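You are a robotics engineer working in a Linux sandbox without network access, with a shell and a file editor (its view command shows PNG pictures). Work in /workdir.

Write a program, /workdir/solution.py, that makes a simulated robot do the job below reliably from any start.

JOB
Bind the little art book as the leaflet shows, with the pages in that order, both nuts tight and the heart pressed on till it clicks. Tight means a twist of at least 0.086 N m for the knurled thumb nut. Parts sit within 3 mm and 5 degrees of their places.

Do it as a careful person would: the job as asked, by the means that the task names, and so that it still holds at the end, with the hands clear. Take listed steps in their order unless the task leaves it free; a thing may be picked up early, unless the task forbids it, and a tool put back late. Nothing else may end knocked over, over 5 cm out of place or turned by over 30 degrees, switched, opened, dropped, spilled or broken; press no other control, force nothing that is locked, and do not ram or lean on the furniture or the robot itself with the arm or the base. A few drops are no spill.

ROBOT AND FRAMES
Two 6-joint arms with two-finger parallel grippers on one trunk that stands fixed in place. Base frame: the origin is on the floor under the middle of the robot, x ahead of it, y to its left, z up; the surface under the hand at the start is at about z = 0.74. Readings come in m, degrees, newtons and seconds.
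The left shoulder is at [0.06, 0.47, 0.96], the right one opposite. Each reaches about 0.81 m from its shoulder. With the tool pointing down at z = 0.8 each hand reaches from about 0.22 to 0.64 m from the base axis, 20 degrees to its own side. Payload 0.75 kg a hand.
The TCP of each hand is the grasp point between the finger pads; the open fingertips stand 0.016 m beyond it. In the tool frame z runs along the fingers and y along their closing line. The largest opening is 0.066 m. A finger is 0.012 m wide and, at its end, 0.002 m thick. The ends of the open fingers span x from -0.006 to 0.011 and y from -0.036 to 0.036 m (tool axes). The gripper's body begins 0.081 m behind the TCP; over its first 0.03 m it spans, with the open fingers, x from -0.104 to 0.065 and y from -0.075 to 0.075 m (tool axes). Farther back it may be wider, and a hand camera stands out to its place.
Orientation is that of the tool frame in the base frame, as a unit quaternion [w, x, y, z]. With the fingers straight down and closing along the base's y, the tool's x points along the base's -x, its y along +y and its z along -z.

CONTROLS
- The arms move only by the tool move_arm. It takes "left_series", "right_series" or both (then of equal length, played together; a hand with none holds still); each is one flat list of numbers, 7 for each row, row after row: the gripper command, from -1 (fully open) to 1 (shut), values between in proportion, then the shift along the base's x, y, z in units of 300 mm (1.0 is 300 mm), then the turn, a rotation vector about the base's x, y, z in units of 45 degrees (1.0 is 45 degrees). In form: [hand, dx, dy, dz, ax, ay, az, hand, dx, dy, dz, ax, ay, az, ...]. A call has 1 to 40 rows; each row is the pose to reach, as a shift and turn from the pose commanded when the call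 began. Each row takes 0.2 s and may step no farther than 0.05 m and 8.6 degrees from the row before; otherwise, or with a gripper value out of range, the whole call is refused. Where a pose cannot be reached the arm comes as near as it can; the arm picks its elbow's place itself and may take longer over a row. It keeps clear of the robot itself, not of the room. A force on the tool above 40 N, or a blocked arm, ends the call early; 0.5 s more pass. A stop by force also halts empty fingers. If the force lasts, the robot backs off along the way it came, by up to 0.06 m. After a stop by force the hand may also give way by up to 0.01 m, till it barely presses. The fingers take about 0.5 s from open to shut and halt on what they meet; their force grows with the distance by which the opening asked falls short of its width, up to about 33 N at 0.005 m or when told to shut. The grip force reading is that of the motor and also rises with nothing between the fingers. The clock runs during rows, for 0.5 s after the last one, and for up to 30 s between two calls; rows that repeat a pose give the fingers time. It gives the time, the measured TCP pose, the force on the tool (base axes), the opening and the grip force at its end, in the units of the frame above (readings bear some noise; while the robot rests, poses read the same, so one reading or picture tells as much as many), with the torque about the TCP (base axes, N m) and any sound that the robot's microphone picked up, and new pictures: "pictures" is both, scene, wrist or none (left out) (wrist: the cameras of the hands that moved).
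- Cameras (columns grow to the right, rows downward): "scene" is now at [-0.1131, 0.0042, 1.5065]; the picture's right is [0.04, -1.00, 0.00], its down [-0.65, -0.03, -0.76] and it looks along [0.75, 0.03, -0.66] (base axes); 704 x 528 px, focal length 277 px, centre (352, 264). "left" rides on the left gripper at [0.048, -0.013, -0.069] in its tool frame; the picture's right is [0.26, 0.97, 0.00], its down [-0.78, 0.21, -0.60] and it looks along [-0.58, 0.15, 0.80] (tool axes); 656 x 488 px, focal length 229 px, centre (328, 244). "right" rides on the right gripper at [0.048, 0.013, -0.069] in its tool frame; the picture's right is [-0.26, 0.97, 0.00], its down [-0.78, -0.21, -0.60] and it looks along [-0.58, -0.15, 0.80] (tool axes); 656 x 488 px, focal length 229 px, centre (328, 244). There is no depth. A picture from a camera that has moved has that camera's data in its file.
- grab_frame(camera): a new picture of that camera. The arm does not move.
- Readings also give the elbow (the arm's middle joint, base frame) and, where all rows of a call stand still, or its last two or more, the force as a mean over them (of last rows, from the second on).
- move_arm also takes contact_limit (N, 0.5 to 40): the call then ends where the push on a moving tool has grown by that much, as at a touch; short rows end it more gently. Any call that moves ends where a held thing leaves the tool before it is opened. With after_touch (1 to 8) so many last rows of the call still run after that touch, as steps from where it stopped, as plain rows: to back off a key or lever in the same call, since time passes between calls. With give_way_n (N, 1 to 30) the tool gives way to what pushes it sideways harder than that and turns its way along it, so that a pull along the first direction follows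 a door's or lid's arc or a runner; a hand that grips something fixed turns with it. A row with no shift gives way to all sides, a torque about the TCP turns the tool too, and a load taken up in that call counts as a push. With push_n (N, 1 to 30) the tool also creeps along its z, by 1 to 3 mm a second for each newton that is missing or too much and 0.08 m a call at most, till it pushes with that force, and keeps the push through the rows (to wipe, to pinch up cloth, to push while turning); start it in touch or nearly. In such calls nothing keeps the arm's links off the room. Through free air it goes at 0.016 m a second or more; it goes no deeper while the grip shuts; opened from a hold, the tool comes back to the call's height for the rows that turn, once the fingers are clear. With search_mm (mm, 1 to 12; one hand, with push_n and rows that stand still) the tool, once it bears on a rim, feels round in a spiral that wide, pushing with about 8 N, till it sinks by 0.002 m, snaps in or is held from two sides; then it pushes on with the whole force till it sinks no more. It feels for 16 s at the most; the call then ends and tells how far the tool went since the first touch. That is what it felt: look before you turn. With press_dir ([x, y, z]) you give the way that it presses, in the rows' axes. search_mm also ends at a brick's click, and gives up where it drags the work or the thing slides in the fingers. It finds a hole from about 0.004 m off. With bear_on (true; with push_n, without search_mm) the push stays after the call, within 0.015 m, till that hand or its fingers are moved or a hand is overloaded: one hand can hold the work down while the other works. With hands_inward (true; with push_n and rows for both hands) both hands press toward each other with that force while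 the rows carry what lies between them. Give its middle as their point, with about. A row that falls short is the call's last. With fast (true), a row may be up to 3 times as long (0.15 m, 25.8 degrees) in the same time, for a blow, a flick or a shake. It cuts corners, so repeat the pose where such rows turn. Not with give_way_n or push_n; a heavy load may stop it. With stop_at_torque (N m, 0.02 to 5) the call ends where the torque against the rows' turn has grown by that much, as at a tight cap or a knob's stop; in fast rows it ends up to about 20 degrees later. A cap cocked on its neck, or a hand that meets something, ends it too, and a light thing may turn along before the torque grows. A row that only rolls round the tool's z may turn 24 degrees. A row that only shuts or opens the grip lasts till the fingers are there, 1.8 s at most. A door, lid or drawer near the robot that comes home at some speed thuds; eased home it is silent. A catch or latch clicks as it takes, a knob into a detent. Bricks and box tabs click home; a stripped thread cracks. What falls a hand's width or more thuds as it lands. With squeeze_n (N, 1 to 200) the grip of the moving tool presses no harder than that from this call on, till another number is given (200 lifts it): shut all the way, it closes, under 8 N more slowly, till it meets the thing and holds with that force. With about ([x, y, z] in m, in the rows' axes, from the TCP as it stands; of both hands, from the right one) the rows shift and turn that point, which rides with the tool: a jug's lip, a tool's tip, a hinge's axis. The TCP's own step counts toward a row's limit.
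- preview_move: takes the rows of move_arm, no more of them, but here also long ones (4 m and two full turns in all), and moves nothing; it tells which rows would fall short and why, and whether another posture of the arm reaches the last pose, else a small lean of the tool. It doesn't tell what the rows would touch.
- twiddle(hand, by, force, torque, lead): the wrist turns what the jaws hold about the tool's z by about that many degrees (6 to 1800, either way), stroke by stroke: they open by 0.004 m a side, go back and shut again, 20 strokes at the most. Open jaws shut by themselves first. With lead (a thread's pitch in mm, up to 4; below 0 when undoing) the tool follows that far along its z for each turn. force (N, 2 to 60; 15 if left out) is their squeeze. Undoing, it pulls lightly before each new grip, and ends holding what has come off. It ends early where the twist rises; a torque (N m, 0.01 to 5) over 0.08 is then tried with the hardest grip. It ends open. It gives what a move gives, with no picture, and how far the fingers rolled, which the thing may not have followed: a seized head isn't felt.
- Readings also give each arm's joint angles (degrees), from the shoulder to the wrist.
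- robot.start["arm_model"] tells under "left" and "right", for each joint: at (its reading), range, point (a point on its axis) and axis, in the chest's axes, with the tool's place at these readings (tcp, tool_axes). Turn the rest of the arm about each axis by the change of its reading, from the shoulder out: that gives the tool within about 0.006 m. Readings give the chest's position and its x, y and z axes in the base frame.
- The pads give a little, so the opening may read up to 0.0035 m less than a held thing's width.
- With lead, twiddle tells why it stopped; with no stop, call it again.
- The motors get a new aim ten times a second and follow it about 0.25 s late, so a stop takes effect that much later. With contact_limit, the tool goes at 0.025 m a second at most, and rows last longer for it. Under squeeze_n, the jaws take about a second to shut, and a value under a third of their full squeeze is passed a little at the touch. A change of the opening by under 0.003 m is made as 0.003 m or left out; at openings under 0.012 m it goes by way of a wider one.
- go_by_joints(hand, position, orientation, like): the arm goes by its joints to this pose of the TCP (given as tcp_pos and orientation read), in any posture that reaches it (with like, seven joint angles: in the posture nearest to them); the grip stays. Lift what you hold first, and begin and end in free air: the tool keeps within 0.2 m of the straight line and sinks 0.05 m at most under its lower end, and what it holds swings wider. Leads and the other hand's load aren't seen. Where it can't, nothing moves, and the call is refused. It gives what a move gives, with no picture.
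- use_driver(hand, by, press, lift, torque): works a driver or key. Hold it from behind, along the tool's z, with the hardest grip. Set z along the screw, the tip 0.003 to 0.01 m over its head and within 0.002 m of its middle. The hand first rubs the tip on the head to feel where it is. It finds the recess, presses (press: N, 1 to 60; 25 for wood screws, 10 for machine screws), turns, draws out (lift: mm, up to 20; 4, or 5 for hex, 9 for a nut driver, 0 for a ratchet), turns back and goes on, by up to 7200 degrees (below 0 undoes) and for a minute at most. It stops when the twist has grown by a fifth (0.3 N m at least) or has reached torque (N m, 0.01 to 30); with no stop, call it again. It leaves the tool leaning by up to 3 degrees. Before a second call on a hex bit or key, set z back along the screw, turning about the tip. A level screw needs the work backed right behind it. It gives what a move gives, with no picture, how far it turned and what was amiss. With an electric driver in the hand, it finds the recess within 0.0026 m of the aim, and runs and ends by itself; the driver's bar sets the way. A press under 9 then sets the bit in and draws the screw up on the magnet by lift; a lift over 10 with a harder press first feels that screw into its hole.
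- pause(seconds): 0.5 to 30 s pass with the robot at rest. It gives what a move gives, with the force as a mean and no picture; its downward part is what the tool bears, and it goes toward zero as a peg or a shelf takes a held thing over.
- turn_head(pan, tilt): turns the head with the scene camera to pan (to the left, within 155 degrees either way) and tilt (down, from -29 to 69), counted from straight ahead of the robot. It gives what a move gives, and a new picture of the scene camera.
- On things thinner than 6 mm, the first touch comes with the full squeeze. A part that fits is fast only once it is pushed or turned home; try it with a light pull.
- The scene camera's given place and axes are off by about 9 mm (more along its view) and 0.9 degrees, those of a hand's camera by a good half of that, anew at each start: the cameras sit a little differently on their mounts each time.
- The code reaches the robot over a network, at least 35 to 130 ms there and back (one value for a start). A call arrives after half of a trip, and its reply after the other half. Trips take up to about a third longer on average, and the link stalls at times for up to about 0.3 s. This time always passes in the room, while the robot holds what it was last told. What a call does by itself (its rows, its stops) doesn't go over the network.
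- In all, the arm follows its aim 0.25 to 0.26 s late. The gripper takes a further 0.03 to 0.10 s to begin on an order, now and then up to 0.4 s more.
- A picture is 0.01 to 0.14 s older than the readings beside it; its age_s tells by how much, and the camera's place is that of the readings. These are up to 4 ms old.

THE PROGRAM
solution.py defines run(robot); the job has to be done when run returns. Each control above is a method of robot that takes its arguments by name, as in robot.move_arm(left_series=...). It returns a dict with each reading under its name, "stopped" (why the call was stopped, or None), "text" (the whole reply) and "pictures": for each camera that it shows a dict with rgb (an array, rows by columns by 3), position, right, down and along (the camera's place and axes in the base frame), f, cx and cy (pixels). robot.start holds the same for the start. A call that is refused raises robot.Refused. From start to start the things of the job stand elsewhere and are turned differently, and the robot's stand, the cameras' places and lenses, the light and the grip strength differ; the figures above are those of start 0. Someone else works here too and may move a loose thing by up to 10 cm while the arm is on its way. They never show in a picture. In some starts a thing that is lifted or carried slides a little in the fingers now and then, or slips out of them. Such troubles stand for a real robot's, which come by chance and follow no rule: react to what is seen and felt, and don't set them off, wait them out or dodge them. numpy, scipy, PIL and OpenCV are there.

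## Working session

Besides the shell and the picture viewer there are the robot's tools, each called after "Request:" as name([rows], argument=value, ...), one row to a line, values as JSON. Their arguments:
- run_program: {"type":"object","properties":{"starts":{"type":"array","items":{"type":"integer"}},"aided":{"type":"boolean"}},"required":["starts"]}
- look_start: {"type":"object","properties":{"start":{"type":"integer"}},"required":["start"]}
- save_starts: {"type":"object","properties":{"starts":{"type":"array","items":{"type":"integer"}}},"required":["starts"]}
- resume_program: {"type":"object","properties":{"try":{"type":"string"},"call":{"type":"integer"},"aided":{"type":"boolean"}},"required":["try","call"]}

Start 0 reads:
t: 0.0
left_tcp_pos: [0.3235, 0.1426, 1.0588]
left_orientation: [-0.007, 0.003, 1.0, 0.009]
left_force: [-0.2, -0.8, 0.3]
left_ft_torque: [0.02, 0.03, -0.01]
left_grip_width: 0.0659
left_gripper_force: 0.0
left_joint angles: [51.2, 13.0, 0.0, 73.2, 0.0, 95.0, 50.9]
left_elbow: [0.1389, 0.3721, 1.239]
right_tcp_pos: [0.3204, -0.15, 1.0518]
right_orientation: [-0.006, -0.003, 1.0, -0.007]
right_force: [1.1, -0.1, 0.1]
right_ft_torque: [0.01, 0.02, 0.02]
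right_grip_width: 0.0659
right_gripper_force: 0.1
right_joint angles: [50.9, 11.1, 0.0, 77.2, 0.0, 92.8, 50.5]
right_elbow: [0.1332, -0.38, 1.2429]
chest position: [-0.0001, -0.0001, 0.96]
chest axes: [[1.0, 0.0, 0.0], [0.0, 1.0, 0.0], [0.0, 0.0, 1.0]]
head pan, tilt: [2.5, 40.9]
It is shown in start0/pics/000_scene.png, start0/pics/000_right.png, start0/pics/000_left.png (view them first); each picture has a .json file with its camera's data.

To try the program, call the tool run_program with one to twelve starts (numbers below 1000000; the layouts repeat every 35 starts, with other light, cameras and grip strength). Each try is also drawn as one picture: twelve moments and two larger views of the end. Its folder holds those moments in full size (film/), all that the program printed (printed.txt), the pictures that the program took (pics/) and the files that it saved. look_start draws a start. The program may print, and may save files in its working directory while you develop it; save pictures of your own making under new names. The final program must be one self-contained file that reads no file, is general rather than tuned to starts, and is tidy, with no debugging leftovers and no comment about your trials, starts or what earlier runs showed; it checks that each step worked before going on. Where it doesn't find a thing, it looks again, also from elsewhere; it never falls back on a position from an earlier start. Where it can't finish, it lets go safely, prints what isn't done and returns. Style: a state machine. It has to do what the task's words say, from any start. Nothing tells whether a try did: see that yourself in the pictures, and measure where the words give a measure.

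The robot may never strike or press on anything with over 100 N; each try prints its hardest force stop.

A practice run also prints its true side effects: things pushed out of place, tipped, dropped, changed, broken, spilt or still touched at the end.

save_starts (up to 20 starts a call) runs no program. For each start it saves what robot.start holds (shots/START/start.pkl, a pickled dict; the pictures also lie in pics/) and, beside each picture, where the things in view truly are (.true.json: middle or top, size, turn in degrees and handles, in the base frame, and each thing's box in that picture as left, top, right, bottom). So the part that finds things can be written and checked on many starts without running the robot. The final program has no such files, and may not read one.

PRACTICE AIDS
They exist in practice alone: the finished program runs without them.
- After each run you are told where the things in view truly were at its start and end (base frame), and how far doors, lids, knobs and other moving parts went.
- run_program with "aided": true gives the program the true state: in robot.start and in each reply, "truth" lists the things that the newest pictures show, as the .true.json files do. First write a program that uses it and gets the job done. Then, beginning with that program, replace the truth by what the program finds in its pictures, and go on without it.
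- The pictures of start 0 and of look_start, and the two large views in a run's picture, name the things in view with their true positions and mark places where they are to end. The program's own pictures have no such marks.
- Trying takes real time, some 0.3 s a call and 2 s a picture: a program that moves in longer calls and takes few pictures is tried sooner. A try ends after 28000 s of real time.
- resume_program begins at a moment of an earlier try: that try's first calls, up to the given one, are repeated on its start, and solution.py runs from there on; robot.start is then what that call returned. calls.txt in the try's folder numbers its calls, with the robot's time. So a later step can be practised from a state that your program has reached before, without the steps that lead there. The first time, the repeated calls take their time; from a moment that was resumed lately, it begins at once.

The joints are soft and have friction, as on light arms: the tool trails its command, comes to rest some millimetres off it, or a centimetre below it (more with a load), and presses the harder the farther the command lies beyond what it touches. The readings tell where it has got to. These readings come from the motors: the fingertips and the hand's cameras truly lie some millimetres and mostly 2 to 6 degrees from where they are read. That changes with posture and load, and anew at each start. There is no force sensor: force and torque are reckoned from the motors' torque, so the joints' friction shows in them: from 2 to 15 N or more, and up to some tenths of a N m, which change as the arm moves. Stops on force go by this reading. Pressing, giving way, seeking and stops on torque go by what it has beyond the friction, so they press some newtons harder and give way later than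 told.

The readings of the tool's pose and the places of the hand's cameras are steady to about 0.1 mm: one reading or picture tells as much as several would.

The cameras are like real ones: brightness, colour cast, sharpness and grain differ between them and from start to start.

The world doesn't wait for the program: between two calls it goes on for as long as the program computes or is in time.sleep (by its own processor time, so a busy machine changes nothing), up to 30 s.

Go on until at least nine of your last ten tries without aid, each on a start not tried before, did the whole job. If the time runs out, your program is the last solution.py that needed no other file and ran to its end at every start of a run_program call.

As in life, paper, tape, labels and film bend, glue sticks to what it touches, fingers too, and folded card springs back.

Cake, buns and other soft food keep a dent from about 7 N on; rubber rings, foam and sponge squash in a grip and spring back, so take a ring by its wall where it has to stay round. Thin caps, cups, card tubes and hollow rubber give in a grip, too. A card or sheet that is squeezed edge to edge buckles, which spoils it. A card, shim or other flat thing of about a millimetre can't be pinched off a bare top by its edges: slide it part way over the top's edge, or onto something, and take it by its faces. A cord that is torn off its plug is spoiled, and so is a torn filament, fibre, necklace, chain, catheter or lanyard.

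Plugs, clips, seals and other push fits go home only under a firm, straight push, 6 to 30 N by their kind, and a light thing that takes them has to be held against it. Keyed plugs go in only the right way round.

```bash
cd /workdir; ls -laR . | head -50; cat start0/pics/*.json; nproc; free -g; python3 -V
```

```text
.:
total 16
drwxr-xr-x  4 agent agent 4096 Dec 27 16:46 .
drwxr-xr-x 22 root  root  4096 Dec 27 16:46 ..
drwxr-xr-x  2 agent agent 4096 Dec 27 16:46 pics
drwxr-xr-x  3 agent agent 4096 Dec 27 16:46 start0

./pics:
total 8
drwxr-xr-x 2 agent agent 4096 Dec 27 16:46 .
drwxr-xr-x 4 agent agent 4096 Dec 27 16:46 ..

./start0:
total 12
drwxr-xr-x 3 agent agent 4096 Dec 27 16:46 .
drwxr-xr-x 4 agent agent 4096 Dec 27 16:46 ..
drwxr-xr-x 2 agent agent 4096 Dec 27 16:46 pics

./start0/pics:
total 1444
drwxr-xr-x 2 agent agent   4096 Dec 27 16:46 .
drwxr-xr-x 3 agent agent   4096 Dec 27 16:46 ..
-rw-r--r-- 1 agent agent    196 Jan  1  1970 000_left.json
-rw-r--r-- 1 agent agent 510941 Jan  1  1970 000_left.png
-rw-r--r-- 1 agent agent    200 Jan  1  1970 000_right.json
-rw-r--r-- 1 agent agent 454412 Jan  1  1970 000_right.png
-rw-r--r-- 1 agent agent    198 Jan  1  1970 000_scene.json
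-rw-r--r-- 1 agent agent 490275 Jan  1  1970 000_scene.png
{"position": [0.2756, 0.1288, 1.1286], "right": [-0.2498, 0.9681, 0.0206], "down": [0.7847, 0.1898, 0.5901], "along": [0.5675, 0.1635, -0.807], "f": 229.3, "cx": 328.0, "cy": 244.0, "age_s": 0.03}{"position": [0.2734, -0.1362, 1.1215], "right": [0.2512, 0.9678, -0.016], "down": [0.7833, -0.1936, 0.5908], "along": [0.5687, -0.1609, -0.8066], "f": 229.3, "cx": 328.0, "cy": 244.0, "age_s": 0.031}{"position": [-0.1131, 0.0042, 1.5065], "right": [0.0444, -0.999, 0.0], "down": [-0.6546, -0.0291, -0.7554], "along": [0.7546, 0.0335, -0.6553], "f": 277.3, "cx": 352.0, "cy": 264.0, "age_s": 0.029}2
               total        used        free      shared  buff/cache   available
Mem:               3           0           3           0           0           3
Swap:              0           0           0
Python 3.13.15
```

View /workdir/start0/pics/000_scene.png

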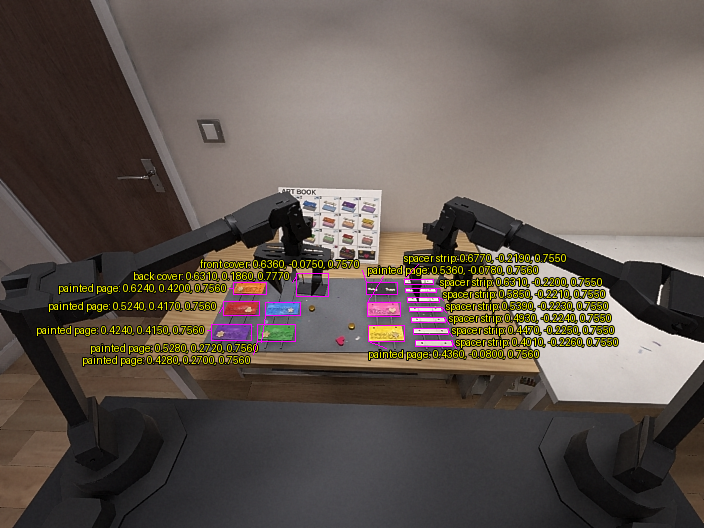

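View /workdir/start0/pics/000_right.png

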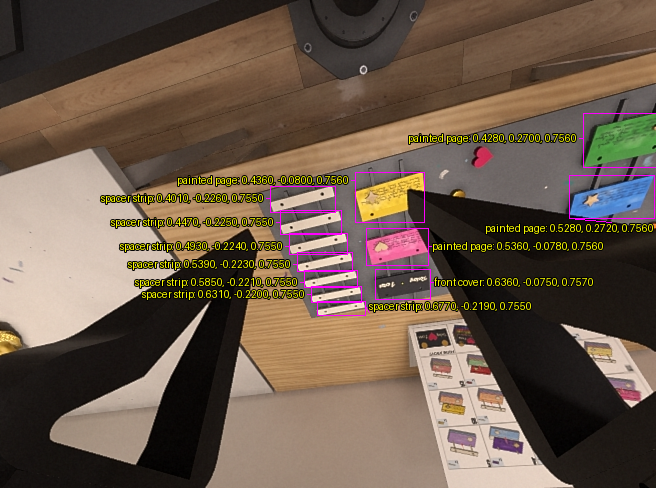

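View /workdir/start0/pics/000_left.png

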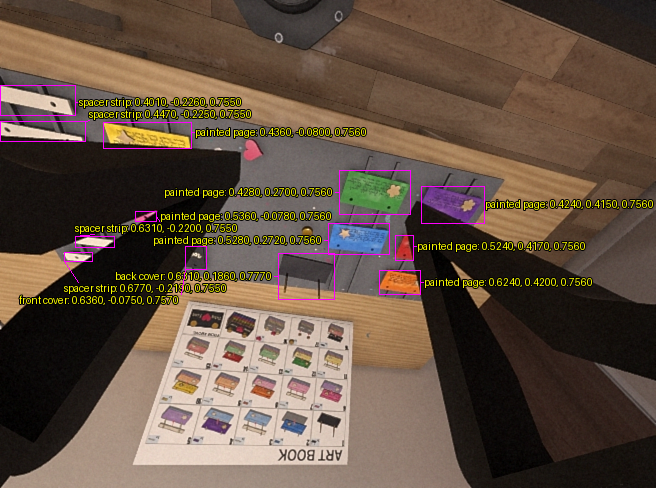

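Request:
save_starts(starts=[0,1,2,3,4,5,6,7,8,9,10,11,12,13,14,15,16,17,18,19])

```text
shots/0: start.pkl, pics/000_scene.true.json, pics/000_right.true.json, pics/000_left.true.json
shots/1: start.pkl, pics/000_scene.true.json, pics/000_right.true.json, pics/000_left.true.json
shots/2: start.pkl, pics/000_scene.true.json, pics/000_right.true.json, pics/000_left.true.json
shots/3: start.pkl, pics/000_scene.true.json, pics/000_right.true.json, pics/000_left.true.json
shots/4: start.pkl, pics/000_scene.true.json, pics/000_right.true.json, pics/000_left.true.json
shots/5: start.pkl, pics/000_scene.true.json, pics/000_right.true.json, pics/000_left.true.json
shots/6: start.pkl, pics/000_scene.true.json, pics/000_right.true.json, pics/000_left.true.json
shots/7: start.pkl, pics/000_scene.true.json, pics/000_right.true.json, pics/000_left.true.json
shots/8: start.pkl, pics/000_scene.true.json, pics/000_right.true.json, pics/000_left.true.json
shots/9: start.pkl, pics/000_scene.true.json, pics/000_right.true.json, pics/000_left.true.json
shots/10: start.pkl, pics/000_scene.true.json, pics/000_right.true.json, pics/000_left.true.json
shots/11: start.pkl, pics/000_scene.true.json, pics/000_right.true.json, pics/000_left.true.json
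shots/12: start.pkl, pics/000_scene.true.json, pics/000_right.true.json, pics/000_left.true.json
shots/13: start.pkl, pics/000_scene.true.json, pics/000_right.true.json, pics/000_left.true.json
shots/14: start.pkl, pics/000_scene.true.json, pics/000_right.true.json, pics/000_left.true.json
shots/15: start.pkl, pics/000_scene.true.json, pics/000_right.true.json, pics/000_left.true.json
shots/16: start.pkl, pics/000_scene.true.json, pics/000_right.true.json, pics/000_left.true.json
shots/17: start.pkl, pics/000_scene.true.json, pics/000_right.true.json, pics/000_left.true.json
shots/18: start.pkl, pics/000_scene.true.json, pics/000_right.true.json, pics/000_left.true.json
shots/19: start.pkl, pics/000_scene.true.json, pics/000_right.true.json, pics/000_left.true.json
```

Request:
look_start(start=1)

```text
t: 0.0
left_tcp_pos: [0.3248, 0.1389, 1.0072]
left_orientation: [-0.007, 0.002, 1.0, 0.009]
left_force: [0.3, -0.7, 0.0]
left_ft_torque: [0.02, -0.02, -0.01]
left_grip_width: 0.0659
left_gripper_force: 0.1
left_joint angles: [51.3, 13.9, 0.0, 81.8, 0.1, 85.6, 51.1]
left_elbow: [0.141, 0.369, 1.237]
right_tcp_pos: [0.3023, -0.183, 1.0699]
right_orientation: [-0.007, -0.002, 1.0, -0.007]
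right_force: [-0.1, 0.3, 0.0]
right_ft_torque: [-0.02, -0.01, -0.01]
right_grip_width: 0.0659
right_gripper_force: 0.1
right_joint angles: [49.8, 3.9, 0.0, 83.3, 0.1, 94.0, 49.5]
right_elbow: [0.1122, -0.409, 1.255]
chest position: [-0.0001, 0.0001, 0.96]
chest axes: [[1.0, 0.0, 0.0], [0.0, 1.0, 0.0], [0.0, 0.0, 1.0]]
head pan, tilt: [6.4, 48.9]
pictures: runs/002_start1/pics/000_scene.png, runs/002_start1/pics/000_right.png, runs/002_start1/pics/000_left.png
```

```bash
cd /workdir; ls shots/0 shots/0/pics; python3 -c "
import json,pickle
for c in ['scene']:
    d=json.load(open(f'shots/0/pics/000_{c}.true.json'))
    print(type(d))
    for x in (d if isinstance(d,list) else d.items()): print(x)
s=pickle.load(open('shots/0/start.pkl','rb'))
for k,v in s.items():
    if k!='pictures': print(k,v)
"
```

```text
shots/0:
pics
start.pkl

shots/0/pics:
000_left.json
000_left.png
000_left.true.json
000_right.json
000_right.png
000_right.true.json
000_scene.json
000_scene.png
000_scene.true.json
<class 'dict'>
('time_s', 0.0)
('things', [{'name': 'back cover', 'centre': [0.631, 0.186, 0.777], 'size': [0.11, 0.058, 0.061], 'yaw': -95.0, 'tilt': 0, 'foot_top_z': [0.746, 0.807], 'box': [296, 273, 328, 296]}, {'name': 'painted page', 'centre': [0.528, 0.272, 0.756], 'size': [0.11, 0.058, 0.006], 'yaw': -87.0, 'tilt': 0, 'foot_top_z': [0.753, 0.759], 'box': [265, 302, 300, 315]}, {'name': 'spacer strip', 'centre': [0.401, -0.226, 0.755], 'size': [0.11, 0.018, 0.004], 'yaw': -89.0, 'tilt': 0, 'foot_top_z': [0.753, 0.757], 'box': [415, 340, 452, 346]}, {'name': 'painted page', 'centre': [0.424, 0.415, 0.756], 'size': [0.11, 0.058, 0.006], 'yaw': -91.0, 'tilt': 0, 'foot_top_z': [0.753, 0.759], 'box': [211, 324, 251, 340]}, {'name': 'spacer strip', 'centre': [0.447, -0.225, 0.755], 'size':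 [0.11, 0.018, 0.004], 'yaw': -89.0, 'tilt': 0, 'foot_top_z': [0.753, 0.757], 'box': [413, 328, 448, 334]}, {'name': 'painted page', 'centre': [0.536, -0.078, 0.756], 'size': [0.11, 0.058, 0.006], 'yaw': -87.0, 'tilt': 0, 'foot_top_z': [0.753, 0.759], 'box': [367, 302, 400, 316]}, {'name': 'spacer strip', 'centre': [0.493, -0.224, 0.755], 'size': [0.11, 0.018, 0.004], 'yaw': -89.0, 'tilt': 0, 'foot_top_z': [0.753, 0.757], 'box': [411, 317, 445, 322]}, {'name': 'painted page', 'centre': [0.624, 0.42, 0.756], 'size': [0.11, 0.058, 0.006], 'yaw': -91.0, 'tilt': 0, 'foot_top_z': [0.753, 0.759], 'box': [233, 282, 266, 294]}, {'name': 'spacer strip', 'centre': [0.539, -0.223, 0.755], 'size': [0.11, 0.018, 0.004], 'yaw': -89.0, 'tilt': 0, 'foot_top_z': [0.753, 0.757], 'box': [409, 307, 442, 311]}, {'name': 'painted page', 'centre': [0.436, -0.08, 0.756], 'size': [0.11, 0.058, 0.006], 'yaw': -87.0, 'tilt': 0, 'foot_top_z': [0.753, 0.759], 'box': [368, 325, 404, 341]}, {'name': 'spacer strip', 'centre': [0.585, -0.221, 0.755], 'size': [0.11, 0.018, 0.004], 'yaw': -89.0, 'tilt': 0, 'foot_top_z': [0.753, 0.757], 'box': [407, 297, 439, 302]}, {'name': 'painted page', 'centre': [0.428, 0.27, 0.756], 'size': [0.11, 0.058, 0.006], 'yaw': -91.0, 'tilt': 0, 'foot_top_z': [0.753, 0.759], 'box': [257, 324, 295, 341]}, {'name': 'spacer strip', 'centre': [0.631, -0.22, 0.755], 'size': [0.11, 0.018, 0.004], 'yaw': -89.0, 'tilt': 0, 'foot_top_z': [0.753, 0.757], 'box': [405, 288, 436, 292]}, {'name': 'painted page', 'centre': [0.524, 0.417, 0.756], 'size': [0.11, 0.058, 0.006], 'yaw': -87.0, 'tilt': 0, 'foot_top_z': [0.753, 0.759], 'box': [223, 301, 259, 315]}, {'name': 'spacer strip', 'centre': [0.677, -0.219, 0.755], 'size': [0.11, 0.018, 0.004], 'yaw': -89.0, 'tilt': 0, 'foot_top_z': [0.753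, 0.757], 'box': [404, 279, 433, 284]}, {'name': 'front cover', 'centre': [0.636, -0.075, 0.757], 'size': [0.11, 0.058, 0.008], 'yaw': -89.0, 'tilt': 0, 'foot_top_z': [0.753, 0.761], 'box': [366, 282, 397, 294]}])
stopped None
text t: 0.0
left_tcp_pos: [0.3235, 0.1426, 1.0588]
left_orientation: [-0.007, 0.003, 1.0, 0.009]
left_force: [-0.2, -0.8, 0.3]
left_ft_torque: [0.02, 0.03, -0.01]
left_grip_width: 0.0659
left_gripper_force: 0.0
left_joint angles: [51.2, 13.0, 0.0, 73.2, 0.0, 95.0, 50.9]
left_elbow: [0.1389, 0.3721, 1.239]
right_tcp_pos: [0.3204, -0.15, 1.0518]
right_orientation: [-0.006, -0.003, 1.0, -0.007]
right_force: [1.1, -0.1, 0.1]
right_ft_torque: [0.01, 0.02, 0.02]
right_grip_width: 0.0659
right_gripper_force: 0.1
right_joint angles: [50.9, 11.1, 0.0, 77.2, 0.0, 92.8, 50.5]
right_elbow: [0.1332, -0.38, 1.2429]
chest position: [-0.0001, -0.0001, 0.96]
chest axes: [[1.0, 0.0, 0.0], [0.0, 1.0, 0.0], [0.0, 0.0, 1.0]]
head pan, tilt: [2.5, 40.9]
t 0.0
left_tcp_pos [0.3235, 0.1426, 1.0588]
left_orientation [-0.007, 0.003, 1.0, 0.009]
left_force [-0.2, -0.8, 0.3]
left_ft_torque [0.02, 0.03, -0.01]
left_grip_width 0.0659
left_gripper_force 0.0
left_joint angles [51.2, 13.0, 0.0, 73.2, 0.0, 95.0, 50.9]
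left_elbow [0.1389, 0.3721, 1.239]
right_tcp_pos [0.3204, -0.15, 1.0518]
right_orientation [-0.006, -0.003, 1.0, -0.007]
right_force [1.1, -0.1, 0.1]
right_ft_torque [0.01, 0.02, 0.02]
right_grip_width 0.0659
right_gripper_force 0.1
right_joint angles [50.9, 11.1, 0.0, 77.2, 0.0, 92.8, 50.5]
right_elbow [0.1332, -0.38, 1.2429]
chest position [-0.0001, -0.0001, 0.96]
chest axes [[1.0, 0.0, 0.0], [0.0, 1.0, 0.0], [0.0, 0.0, 1.0]]
head pan, tilt [2.5, 40.9]
arm_model {'left': {'at': [51.18, 13.01, 0.0, 73.24, 0.01, 95.04, 50.86], 'range': [[-175.0, 175.0], [-104.0, 70.0], [0.0, 0.0], [2.0, 178.0], [-175.0, 175.0], [-105.0, 126.0], [-175.0, 175.0]], 'point': [[0.06, 0.47, -0.048], [0.06, 0.47, 0.0], [0.06, 0.47, 0.0], [0.1387, 0.3722, 0.2789], [0.2638, 0.2167, 0.292], [0.3263, 0.1389, 0.2986], [0.3248, 0.1408, 0.1938]], 'axis': [[0.0, 0.0, -1.0], [0.7792, 0.6268, 0.0], [0.0, 0.0, 0.0], [0.7792, 0.6268, 0.0], [-0.6255, 0.7775, -0.0655], [0.7792, 0.6268, -0.0003], [0.0142, -0.0173, 0.9998]], 'slides': [False, False, False, False, False, False, False], 'tcp': [0.3236, 0.1424, 0.0989], 'tool_axes': [[-0.9999, 0.0047, 0.0135], [0.005, 0.9998, 0.0172], [-0.0134, 0.0173, -0.9998]]}, 'right': {'at': [50.89, 11.14, 0.0, 77.19, 0.01, 92.76, 50.48], 'range': [[-175.0, 175.0], [-104.0, 70.0], [0.0, 0.0], [2.0, 178.0], [-175.0, 175.0], [-105.0, 126.0], [-175.0, 175.0]], 'point': [[0.06, -0.47, -0.0481], [0.06, -0.47, 0.0], [0.06, -0.47, 0.0], [0.1334, -0.3797, 0.2828], [0.2595, -0.2246, 0.2886], [0.3226, -0.147, 0.2916], [0.3213, -0.1485, 0.1868]], 'axis': [[0.0, 0.0, 1.0], [-0.7759, 0.6308, 0.0], [0.0, 0.0, 0.0], [-0.7759, 0.6308, 0.0], [0.6305, 0.7756, 0.029], [-0.776, 0.6308, 0.0001], [-0.0122, -0.0148, -0.9998]], 'slides': [False, False, False, False, False, False, False], 'tcp': [0.3202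, -0.15, 0.0918], 'tool_axes': [[-0.9999, -0.0063, 0.0115], [-0.0065, 0.9999, -0.0147], [-0.0114, -0.0148, -0.9998]]}}
```

View /workdir/runs/002_start1/pics/000_scene.png

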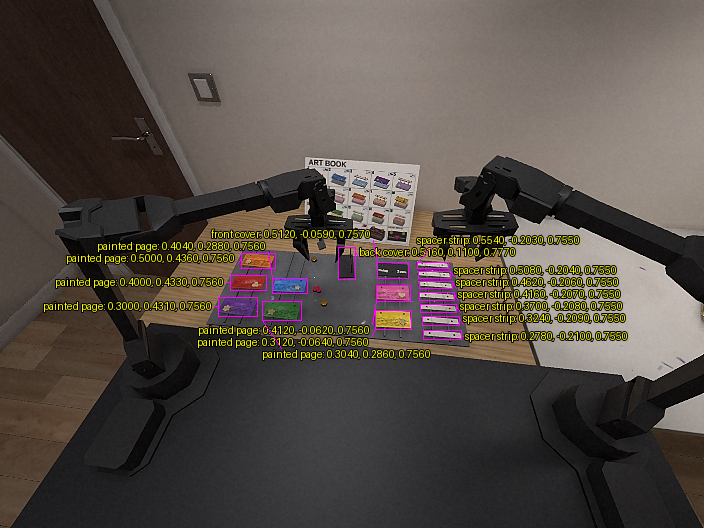

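```bash
cd /workdir; python3 -c "
import json,pickle
for i in range(20):
    allt={}
    for c in ['scene','left','right']:
        d=json.load(open(f'shots/{i}/pics/000_{c}.true.json'))
        for t in d['things']:
            allt[(t['name'],tuple(t['centre']))]=t
    print('==',i, len(allt))
    for k,t in sorted(allt.items()):
        if t['name'] in('spacer strip',): continue
        print('   ',t['name'],t['centre'],t['yaw'],t['size'],t.get('foot_top_z'), {k:v for k,v in t.items() if k not in ('name','centre','yaw','size','foot_top_z','box','tilt')})
    print('   ',[(t['centre'][:2],t['yaw']) for k,t in sorted(allt.items()) if t['name']=='spacer strip'])
" | head -150
```

```text
== 0 16
    back cover [0.631, 0.186, 0.777] -95.0 [0.11, 0.058, 0.061] [0.746, 0.807] {}
    front cover [0.636, -0.075, 0.757] -89.0 [0.11, 0.058, 0.008] [0.753, 0.761] {}
    painted page [0.424, 0.415, 0.756] -91.0 [0.11, 0.058, 0.006] [0.753, 0.759] {}
    painted page [0.428, 0.27, 0.756] -91.0 [0.11, 0.058, 0.006] [0.753, 0.759] {}
    painted page [0.436, -0.08, 0.756] -87.0 [0.11, 0.058, 0.006] [0.753, 0.759] {}
    painted page [0.524, 0.417, 0.756] -87.0 [0.11, 0.058, 0.006] [0.753, 0.759] {}
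    painted page [0.528, 0.272, 0.756] -87.0 [0.11, 0.058, 0.006] [0.753, 0.759] {}
    painted page [0.536, -0.078, 0.756] -87.0 [0.11, 0.058, 0.006] [0.753, 0.759] {}
    painted page [0.624, 0.42, 0.756] -91.0 [0.11, 0.058, 0.006] [0.753, 0.759] {}
    [([0.401, -0.226], -89.0), ([0.447, -0.225], -89.0), ([0.493, -0.224], -89.0), ([0.539, -0.223], -89.0), ([0.585, -0.221], -89.0), ([0.631, -0.22], -89.0), ([0.677, -0.219], -89.0)]
== 1 16
    back cover [0.516, 0.11, 0.777] -170.0 [0.11, 0.058, 0.061] [0.746, 0.807] {}
    front cover [0.512, -0.059, 0.757] -89.0 [0.11, 0.058, 0.008] [0.753, 0.761] {}
    painted page [0.3, 0.431, 0.756] -91.0 [0.11, 0.058, 0.006] [0.753, 0.759] {}
    painted page [0.304, 0.286, 0.756] -91.0 [0.11, 0.058, 0.006] [0.753, 0.759] {}
    painted page [0.312, -0.064, 0.756] -87.0 [0.11, 0.058, 0.006] [0.753, 0.759] {}
    painted page [0.4, 0.433, 0.756] -87.0 [0.11, 0.058, 0.006] [0.753, 0.759] {}
    painted page [0.404, 0.288, 0.756] -87.0 [0.11, 0.058, 0.006] [0.753, 0.759] {}
    painted page [0.412, -0.062, 0.756] -87.0 [0.11, 0.058, 0.006] [0.753, 0.759] {}
    painted page [0.5, 0.436, 0.756] -91.0 [0.11, 0.058, 0.006] [0.753, 0.759] {}
    [([0.278, -0.21], -89.0), ([0.324, -0.209], -89.0), ([0.37, -0.208], -89.0), ([0.416, -0.207], -89.0), ([0.462, -0.206], -89.0), ([0.508, -0.204], -89.0), ([0.554, -0.203], -89.0)]
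== 2 16
    back cover [0.571, 0.17, 0.777] 24.0 [0.11, 0.058, 0.061] [0.746, 0.807] {}
    front cover [0.522, -0.049, 0.757] -94.0 [0.11, 0.058, 0.008] [0.753, 0.761] {}
    painted page [0.323, -0.035, 0.756] -92.0 [0.11, 0.058, 0.006] [0.753, 0.759] {}
    painted page [0.347, 0.314, 0.756] -96.0 [0.11, 0.058, 0.006] [0.753, 0.759] {}
    painted page [0.357, 0.459, 0.756] -96.0 [0.11, 0.058, 0.006] [0.753, 0.759] {}
    painted page [0.422, -0.042, 0.756] -92.0 [0.11, 0.058, 0.006] [0.753, 0.759] {}
    painted page [0.446, 0.307, 0.756] -92.0 [0.11, 0.058, 0.006] [0.753, 0.759] {}
    painted page [0.456, 0.452, 0.756] -92.0 [0.11, 0.058, 0.006] [0.753, 0.759] {}
    painted page [0.556, 0.445, 0.756] -96.0 [0.11, 0.058, 0.006] [0.753, 0.759] {}
    [([0.275, -0.177], -94.0), ([0.321, -0.181], -94.0), ([0.367, -0.184], -94.0), ([0.412, -0.187], -94.0), ([0.458, -0.19], -94.0), ([0.504, -0.193], -94.0), ([0.55, -0.196], -94.0)]
== 3 16
    back cover [0.418, 0.041, 0.777] -106.0 [0.11, 0.058, 0.061] [0.746, 0.807] {}
    front cover [0.54, -0.134, 0.757] -89.0 [0.11, 0.058, 0.008] [0.753, 0.761] {}
    painted page [0.331, 0.357, 0.756] -91.0 [0.11, 0.058, 0.006] [0.753, 0.759] {}
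    painted page [0.334, 0.212, 0.756] -91.0 [0.11, 0.058, 0.006] [0.753, 0.759] {}
    painted page [0.34, -0.138, 0.756] -87.0 [0.11, 0.058, 0.006] [0.753, 0.759] {}
    painted page [0.431, 0.359, 0.756] -87.0 [0.11, 0.058, 0.006] [0.753, 0.759] {}
    painted page [0.434, 0.214, 0.756] -87.0 [0.11, 0.058, 0.006] [0.753, 0.759] {}
    painted page [0.44, -0.136, 0.756] -87.0 [0.11, 0.058, 0.006] [0.753, 0.759] {}
    painted page [0.531, 0.361, 0.756] -91.0 [0.11, 0.058, 0.006] [0.753, 0.759] {}
    [([0.304, -0.283], -89.0), ([0.35, -0.283], -89.0), ([0.396, -0.282], -89.0), ([0.442, -0.281], -89.0), ([0.488, -0.28], -89.0), ([0.534, -0.279], -89.0), ([0.58, -0.279], -89.0)]
== 4 16
    back cover [0.339, 0.349, 0.777] -169.0 [0.11, 0.058, 0.061] [0.746, 0.807] {}
    front cover [0.528, 0.116, 0.757] -90.0 [0.11, 0.058, 0.008] [0.753, 0.761] {}
    painted page [0.325, 0.61, 0.756] -92.0 [0.11, 0.058, 0.006] [0.753, 0.759] {}
    painted page [0.326, 0.465, 0.756] -92.0 [0.11, 0.058, 0.006] [0.753, 0.759] {}
    painted page [0.328, 0.115, 0.756] -88.0 [0.11, 0.058, 0.006] [0.753, 0.759] {}
    painted page [0.425, 0.61, 0.756] -88.0 [0.11, 0.058, 0.006] [0.753, 0.759] {}
    painted page [0.426, 0.465, 0.756] -88.0 [0.11, 0.058, 0.006] [0.753, 0.759] {}
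    painted page [0.428, 0.115, 0.756] -88.0 [0.11, 0.058, 0.006] [0.753, 0.759] {}
    painted page [0.525, 0.611, 0.756] -92.0 [0.11, 0.058, 0.006] [0.753, 0.759] {}
    [([0.291, -0.031], -90.0), ([0.337, -0.03], -90.0), ([0.383, -0.03], -90.0), ([0.429, -0.03], -90.0), ([0.475, -0.029], -90.0), ([0.521, -0.029], -90.0), ([0.567, -0.029], -90.0)]
== 5 16
    back cover [0.539, 0.111, 0.777] 144.0 [0.11, 0.058, 0.061] [0.746, 0.807] {}
    front cover [0.519, -0.057, 0.757] -92.0 [0.11, 0.058, 0.008] [0.753, 0.761] {}
    painted page [0.319, -0.051, 0.756] -90.0 [0.11, 0.058, 0.006] [0.753, 0.759] {}
    painted page [0.33, 0.299, 0.756] -94.0 [0.11, 0.058, 0.006] [0.753, 0.759] {}
    painted page [0.335, 0.444, 0.756] -94.0 [0.11, 0.058, 0.006] [0.753, 0.759] {}
    painted page [0.419, -0.054, 0.756] -90.0 [0.11, 0.058, 0.006] [0.753, 0.759] {}
    painted page [0.43, 0.296, 0.756] -90.0 [0.11, 0.058, 0.006] [0.753, 0.759] {}
    painted page [0.435, 0.441, 0.756] -90.0 [0.11, 0.058, 0.006] [0.753, 0.759] {}
    painted page [0.535, 0.437, 0.756] -94.0 [0.11, 0.058, 0.006] [0.753, 0.759] {}
    [([0.276, -0.195], -92.0), ([0.322, -0.196], -92.0), ([0.368, -0.198], -92.0), ([0.414, -0.199], -92.0), ([0.46, -0.201], -92.0), ([0.506, -0.202], -92.0), ([0.552, -0.204], -92.0)]
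== 6 16
    back cover [0.457, 0.141, 0.777] -101.0 [0.11, 0.058, 0.061] [0.746, 0.807] {}
    front cover [0.575, -0.065, 0.757] -88.0 [0.11, 0.058, 0.008] [0.753, 0.761] {}
    painted page [0.36, 0.424, 0.756] -90.0 [0.11, 0.058, 0.006] [0.753, 0.759] {}
    painted page [0.364, 0.279, 0.756] -90.0 [0.11, 0.058, 0.006] [0.753, 0.759] {}
    painted page [0.375, -0.071, 0.756] -86.0 [0.11, 0.058, 0.006] [0.753, 0.759] {}
    painted page [0.46, 0.427, 0.756] -86.0 [0.11, 0.058, 0.006] [0.753, 0.759] {}
    painted page [0.464, 0.282, 0.756] -86.0 [0.11, 0.058, 0.006] [0.753, 0.759] {}
    painted page [0.475, -0.068, 0.756] -86.0 [0.11, 0.058, 0.006] [0.753, 0.759] {}
    painted page [0.56, 0.43, 0.756] -90.0 [0.11, 0.058, 0.006] [0.753, 0.759] {}
    [([0.342, -0.217], -88.0), ([0.388, -0.216], -88.0), ([0.434, -0.214], -88.0), ([0.48, -0.213], -88.0), ([0.526, -0.212], -88.0), ([0.572, -0.21], -88.0), ([0.618, -0.209], -88.0)]
== 7 16
    back cover [0.375, 0.269, 0.777] -82.0 [0.11, 0.058, 0.061] [0.746, 0.807] {}
    front cover [0.479, 0.072, 0.757] -92.0 [0.11, 0.058, 0.008] [0.753, 0.761] {}
    painted page [0.279, 0.078, 0.756] -90.0 [0.11, 0.058, 0.006] [0.753, 0.759] {}
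    painted page [0.288, 0.428, 0.756] -94.0 [0.11, 0.058, 0.006] [0.753, 0.759] {}
    painted page [0.292, 0.572, 0.756] -94.0 [0.11, 0.058, 0.006] [0.753, 0.759] {}
    painted page [0.379, 0.075, 0.756] -90.0 [0.11, 0.058, 0.006] [0.753, 0.759] {}
    painted page [0.388, 0.425, 0.756] -90.0 [0.11, 0.058, 0.006] [0.753, 0.759] {}
    painted page [0.392, 0.57, 0.756] -90.0 [0.11, 0.058, 0.006] [0.753, 0.759] {}
    painted page [0.492, 0.567, 0.756] -94.0 [0.11, 0.058, 0.006] [0.753, 0.759] {}
    [([0.237, -0.066], -92.0), ([0.283, -0.068], -92.0), ([0.329, -0.069], -92.0), ([0.375, -0.07], -92.0), ([0.421, -0.071], -92.0), ([0.467, -0.072], -92.0), ([0.513, -0.074], -92.0)]
== 8 16
    back cover [0.555, 0.109, 0.777] 158.0 [0.11, 0.058, 0.061] [0.746, 0.807] {}
    front cover [0.564, -0.018, 0.757] -90.0 [0.11, 0.058, 0.008] [0.753, 0.761] {}
    painted page [0.364, -0.016, 0.756] -88.0 [0.11, 0.058, 0.006] [0.753, 0.759] {}
    painted page [0.366, 0.334, 0.756] -92.0 [0.11, 0.058, 0.006] [0.753, 0.759] {}
    painted page [0.367, 0.479, 0.756] -92.0 [0.11, 0.058, 0.006] [0.753, 0.759] {}
    painted page [0.464, -0.017, 0.756] -88.0 [0.11, 0.058, 0.006] [0.753, 0.759] {}
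    painted page [0.466, 0.333, 0.756] -88.0 [0.11, 0.058, 0.006] [0.753, 0.759] {}
    painted page [0.467, 0.478, 0.756] -88.0 [0.11, 0.058, 0.006] [0.753, 0.759] {}
    painted page [0.567, 0.477, 0.756] -92.0 [0.11, 0.058, 0.006] [0.753, 0.759] {}
    [([0.325, -0.161], -90.0), ([0.371, -0.161], -90.0), ([0.417, -0.162], -90.0), ([0.463, -0.162], -90.0), ([0.509, -0.162], -90.0), ([0.555, -0.163], -90.0), ([0.601, -0.163], -90.0)]
== 9 16
    back cover [0.443, 0.082, 0.777] -146.0 [0.11, 0.058, 0.061] [0.746, 0.807] {}
    front cover [0.521, -0.14, 0.757] -92.0 [0.11, 0.058, 0.008] [0.753, 0.761] {}
    painted page [0.321, -0.133, 0.756] -90.0 [0.11, 0.058, 0.006] [0.753, 0.759] {}
    painted page [0.334, 0.217, 0.756] -94.0 [0.11, 0.058, 0.006] [0.753, 0.759] {}
    painted page [0.339, 0.362, 0.756] -94.0 [0.11, 0.058, 0.006] [0.753, 0.759] {}
    painted page [0.421, -0.136, 0.756] -90.0 [0.11, 0.058, 0.006] [0.753, 0.759] {}
    painted page [0.434, 0.213, 0.756] -90.0 [0.11, 0.058, 0.006] [0.753, 0.759] {}
    painted page [0.439, 0.358, 0.756] -90.0 [0.11, 0.058, 0.006] [0.753, 0.759] {}
    painted page [0.539, 0.355, 0.756] -94.0 [0.11, 0.058, 0.006] [0.753, 0.759] {}
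    [([0.278, -0.276], -92.0), ([0.324, -0.278], -92.0), ([0.37, -0.28], -92.0), ([0.415, -0.281], -92.0), ([0.461, -0.283], -92.0), ([0.507, -0.285], -92.0), ([0.553, -0.286], -92.0)]
== 10 16
    back cover [0.574, 0.01, 0.777] -129.0 [0.11, 0.058, 0.061] [0.746, 0.807] {}
    front cover [0.522, -0.145, 0.757] -91.0 [0.11, 0.058, 0.008] [0.753, 0.761] {}
    painted page [0.322, -0.141, 0.756] -89.0 [0.11, 0.058, 0.006] [0.753, 0.759] {}
    painted page [0.33, 0.209, 0.756] -93.0 [0.11, 0.058, 0.006] [0.753, 0.759] {}
    painted page [0.333, 0.354, 0.756] -93.0 [0.11, 0.058, 0.006] [0.753, 0.759] {}
    painted page [0.422, -0.143, 0.756] -89.0 [0.11, 0.058, 0.006] [0.753, 0.759] {}
    painted page [0.43, 0.207, 0.756] -89.0 [0.11, 0.058, 0.006] [0.753, 0.759] {}
    painted page [0.433, 0.352, 0.756] -89.0 [0.11, 0.058, 0.006] [0.753, 0.759] {}
    painted page [0.533, 0.35, 0.756] -93.0 [0.11, 0.058, 0.006] [0.753, 0.759] {}
    [([0.281, -0.285], -91.0), ([0.327, -0.286], -91.0), ([0.373, -0.287], -91.0), ([0.419, -0.288], -91.0), ([0.465, -0.289], -91.0), ([0.511, -0.29], -91.0), ([0.557, -0.291], -91.0)]
== 11 16
    back cover [0.533, 0.158, 0.777] 13.0 [0.11, 0.058, 0.061] [0.746, 0.807] {}
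    front cover [0.481, -0.122, 0.757] -91.0 [0.11, 0.058, 0.008] [0.753, 0.761] {}
    painted page [0.281, -0.119, 0.756] -89.0 [0.11, 0.058, 0.006] [0.753, 0.759] {}
    painted page [0.285, 0.231, 0.756] -93.0 [0.11, 0.058, 0.006] [0.753, 0.759] {}
    painted page [0.287, 0.376, 0.756] -93.0 [0.11, 0.058, 0.006] [0.753, 0.759] {}
    painted page [0.381, -0.12, 0.756] -89.0 [0.11, 0.058, 0.006] [0.753, 0.759] {}
    painted page [0.385, 0.23, 0.756] -89.0 [0.11, 0.058, 0.006] [0.753, 0.759] {}
    painted page [0.387, 0.375, 0.756] -89.0 [0.11, 0.058, 0.006] [0.753, 0.759] {}
    painted page [0.487, 0.373, 0.756] -93.0 [0.11, 0.058, 0.006] [0.753, 0.759] {}
    [([0.241, -0.264], -91.0), ([0.287, -0.264], -91.0), ([0.333, -0.265], -91.0), ([0.379, -0.265], -91.0), ([0.425, -0.266], -91.0), ([0.471, -0.267], -91.0), ([0.517, -0.267], -91.0)]
== 12 16
    back cover [0.517, 0.032, 0.777] 78.0 [0.11, 0.058, 0.061] [0.746, 0.807] {}
    front cover [0.531, -0.183, 0.757] -88.0 [0.11, 0.058, 0.008] [0.753, 0.761] {}
    painted page [0.316, 0.305, 0.756] -90.0 [0.11, 0.058, 0.006] [0.753, 0.759] {}
    painted page [0.32, 0.161, 0.756] -90.0 [0.11, 0.058, 0.006] [0.753, 0.759] {}
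    painted page [0.331, -0.189, 0.756] -86.0 [0.11, 0.058, 0.006] [0.753, 0.759] {}
    painted page [0.416, 0.309, 0.756] -86.0 [0.11, 0.058, 0.006] [0.753, 0.759] {}
    painted page [0.42, 0.164, 0.756] -86.0 [0.11, 0.058, 0.006] [0.753, 0.759] {}
    painted page [0.431, -0.186, 0.756] -86.0 [0.11, 0.058, 0.006] [0.753, 0.759] {}
    painted page [0.516, 0.312, 0.756] -90.0 [0.11, 0.058, 0.006] [0.753, 0.759] {}
    [([0.298, -0.335], -88.0), ([0.344, -0.334], -88.0), ([0.39, -0.333], -88.0), ([0.436, -0.331], -88.0), ([0.482, -0.33], -88.0), ([0.528, -0.328], -88.0), ([0.574, -0.327], -88.0)]
== 13 16
    back cover [0.581, 0.149, 0.777] 28.0 [0.11, 0.058, 0.061] [0.746, 0.807] {}
    front cover [0.549, -0.141, 0.757] -86.0 [0.11, 0.058, 0.008] [0.753, 0.761] {}
    painted page [0.319, 0.34, 0.756] -88.0 [0.11, 0.058, 0.006] [0.753, 0.759] {}
    painted page [0.328, 0.196, 0.756] -88.0 [0.11, 0.058, 0.006] [0.753, 0.759] {}
    painted page [0.35, -0.154, 0.756] -84.0 [0.11, 0.058, 0.006] [0.753, 0.759] {}
    painted page [0.418, 0.347, 0.756] -84.0 [0.11, 0.058, 0.006] [0.753, 0.759] {}Exception ignored on flushing sys.stdout:
BrokenPipeError: [Errno 32] Broken pipe
```

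```bash
cd /workdir; python3 -c "
from PIL import Image
ims=[Image.open(f'shots/{i}/pics/000_scene.png').crop((150,130,550,380)) for i in range(20)]
W=Image.new('RGB',(400*4,250*5))
for i,im in enumerate(ims): W.paste(im,((i%4)*400,(i//4)*250))
W.save('/tmp/m.png')
"
```

```text
(no output)
```

View /tmp/m.png

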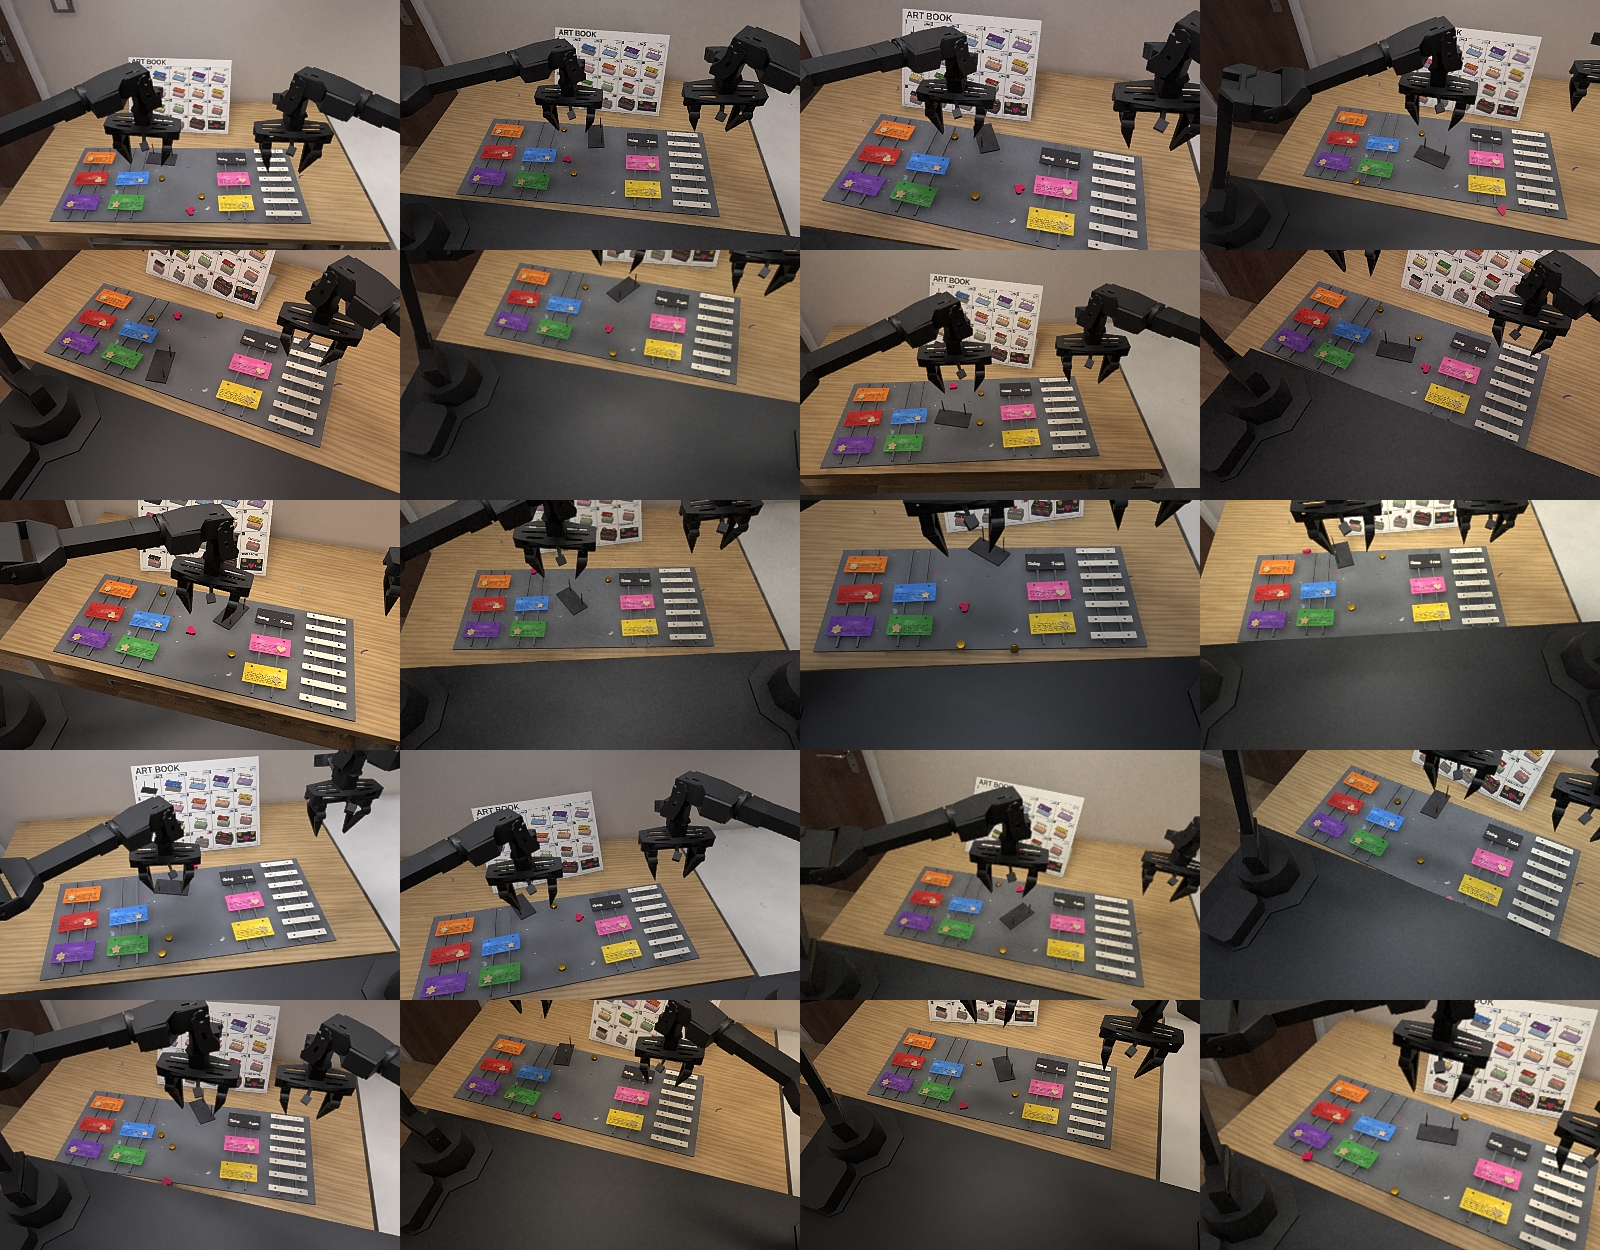

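```bash
cd /workdir; python3 -c "
from PIL import Image
im=Image.open('shots/0/pics/000_left.png').crop((120,290,370,480)).rotate(180).resize((1250,950),Image.LANCZOS); im.save('/tmp/m.png')
"
cat > solution.py <<'EOF'
import numpy as np, os, sys
from scipy.spatial.transform import Rotation as Rot
def q2R(q): return Rot.from_quat([q[1],q[2],q[3],q[0]]).as_matrix()
def R2q(R):
    x,y,z,w=Rot.from_matrix(R).as_quat(); return [w,x,y,z]
def run(robot):
    print(os.getcwd(), os.listdir('.'), sys.version)
    print([m for m in dir(robot) if not m.startswith('_')])
    s=robot.start
    print(s.keys())
    print(s.get('truth'))
    def down(yaw,pitch=0):
        R0=np.diag([-1.,1,-1])
        return Rot.from_euler('z',yaw,degrees=True).as_matrix()@Rot.from_euler('y',pitch,degrees=True).as_matrix()@R0
    for name,pos,R in [('a',[0.45,0.15,1.0],down(180-40)),('b',[0.55,0.15,0.95],down(0,-60)),('c',[0.62,0.15,0.95],down(0,-100)),('d',[0.68,0.15,0.95],down(0,-100))]:
        try:
            r=robot.go_by_joints(hand='left',position=pos,orientation=R2q(R))
            print(name,r['text'])
            r=robot.grab_frame(camera='left')
            print(r['text'], r.keys())
        except robot.Refused as e:
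            print(name,'refused',e)
EOF
```

```text
(no output)
```

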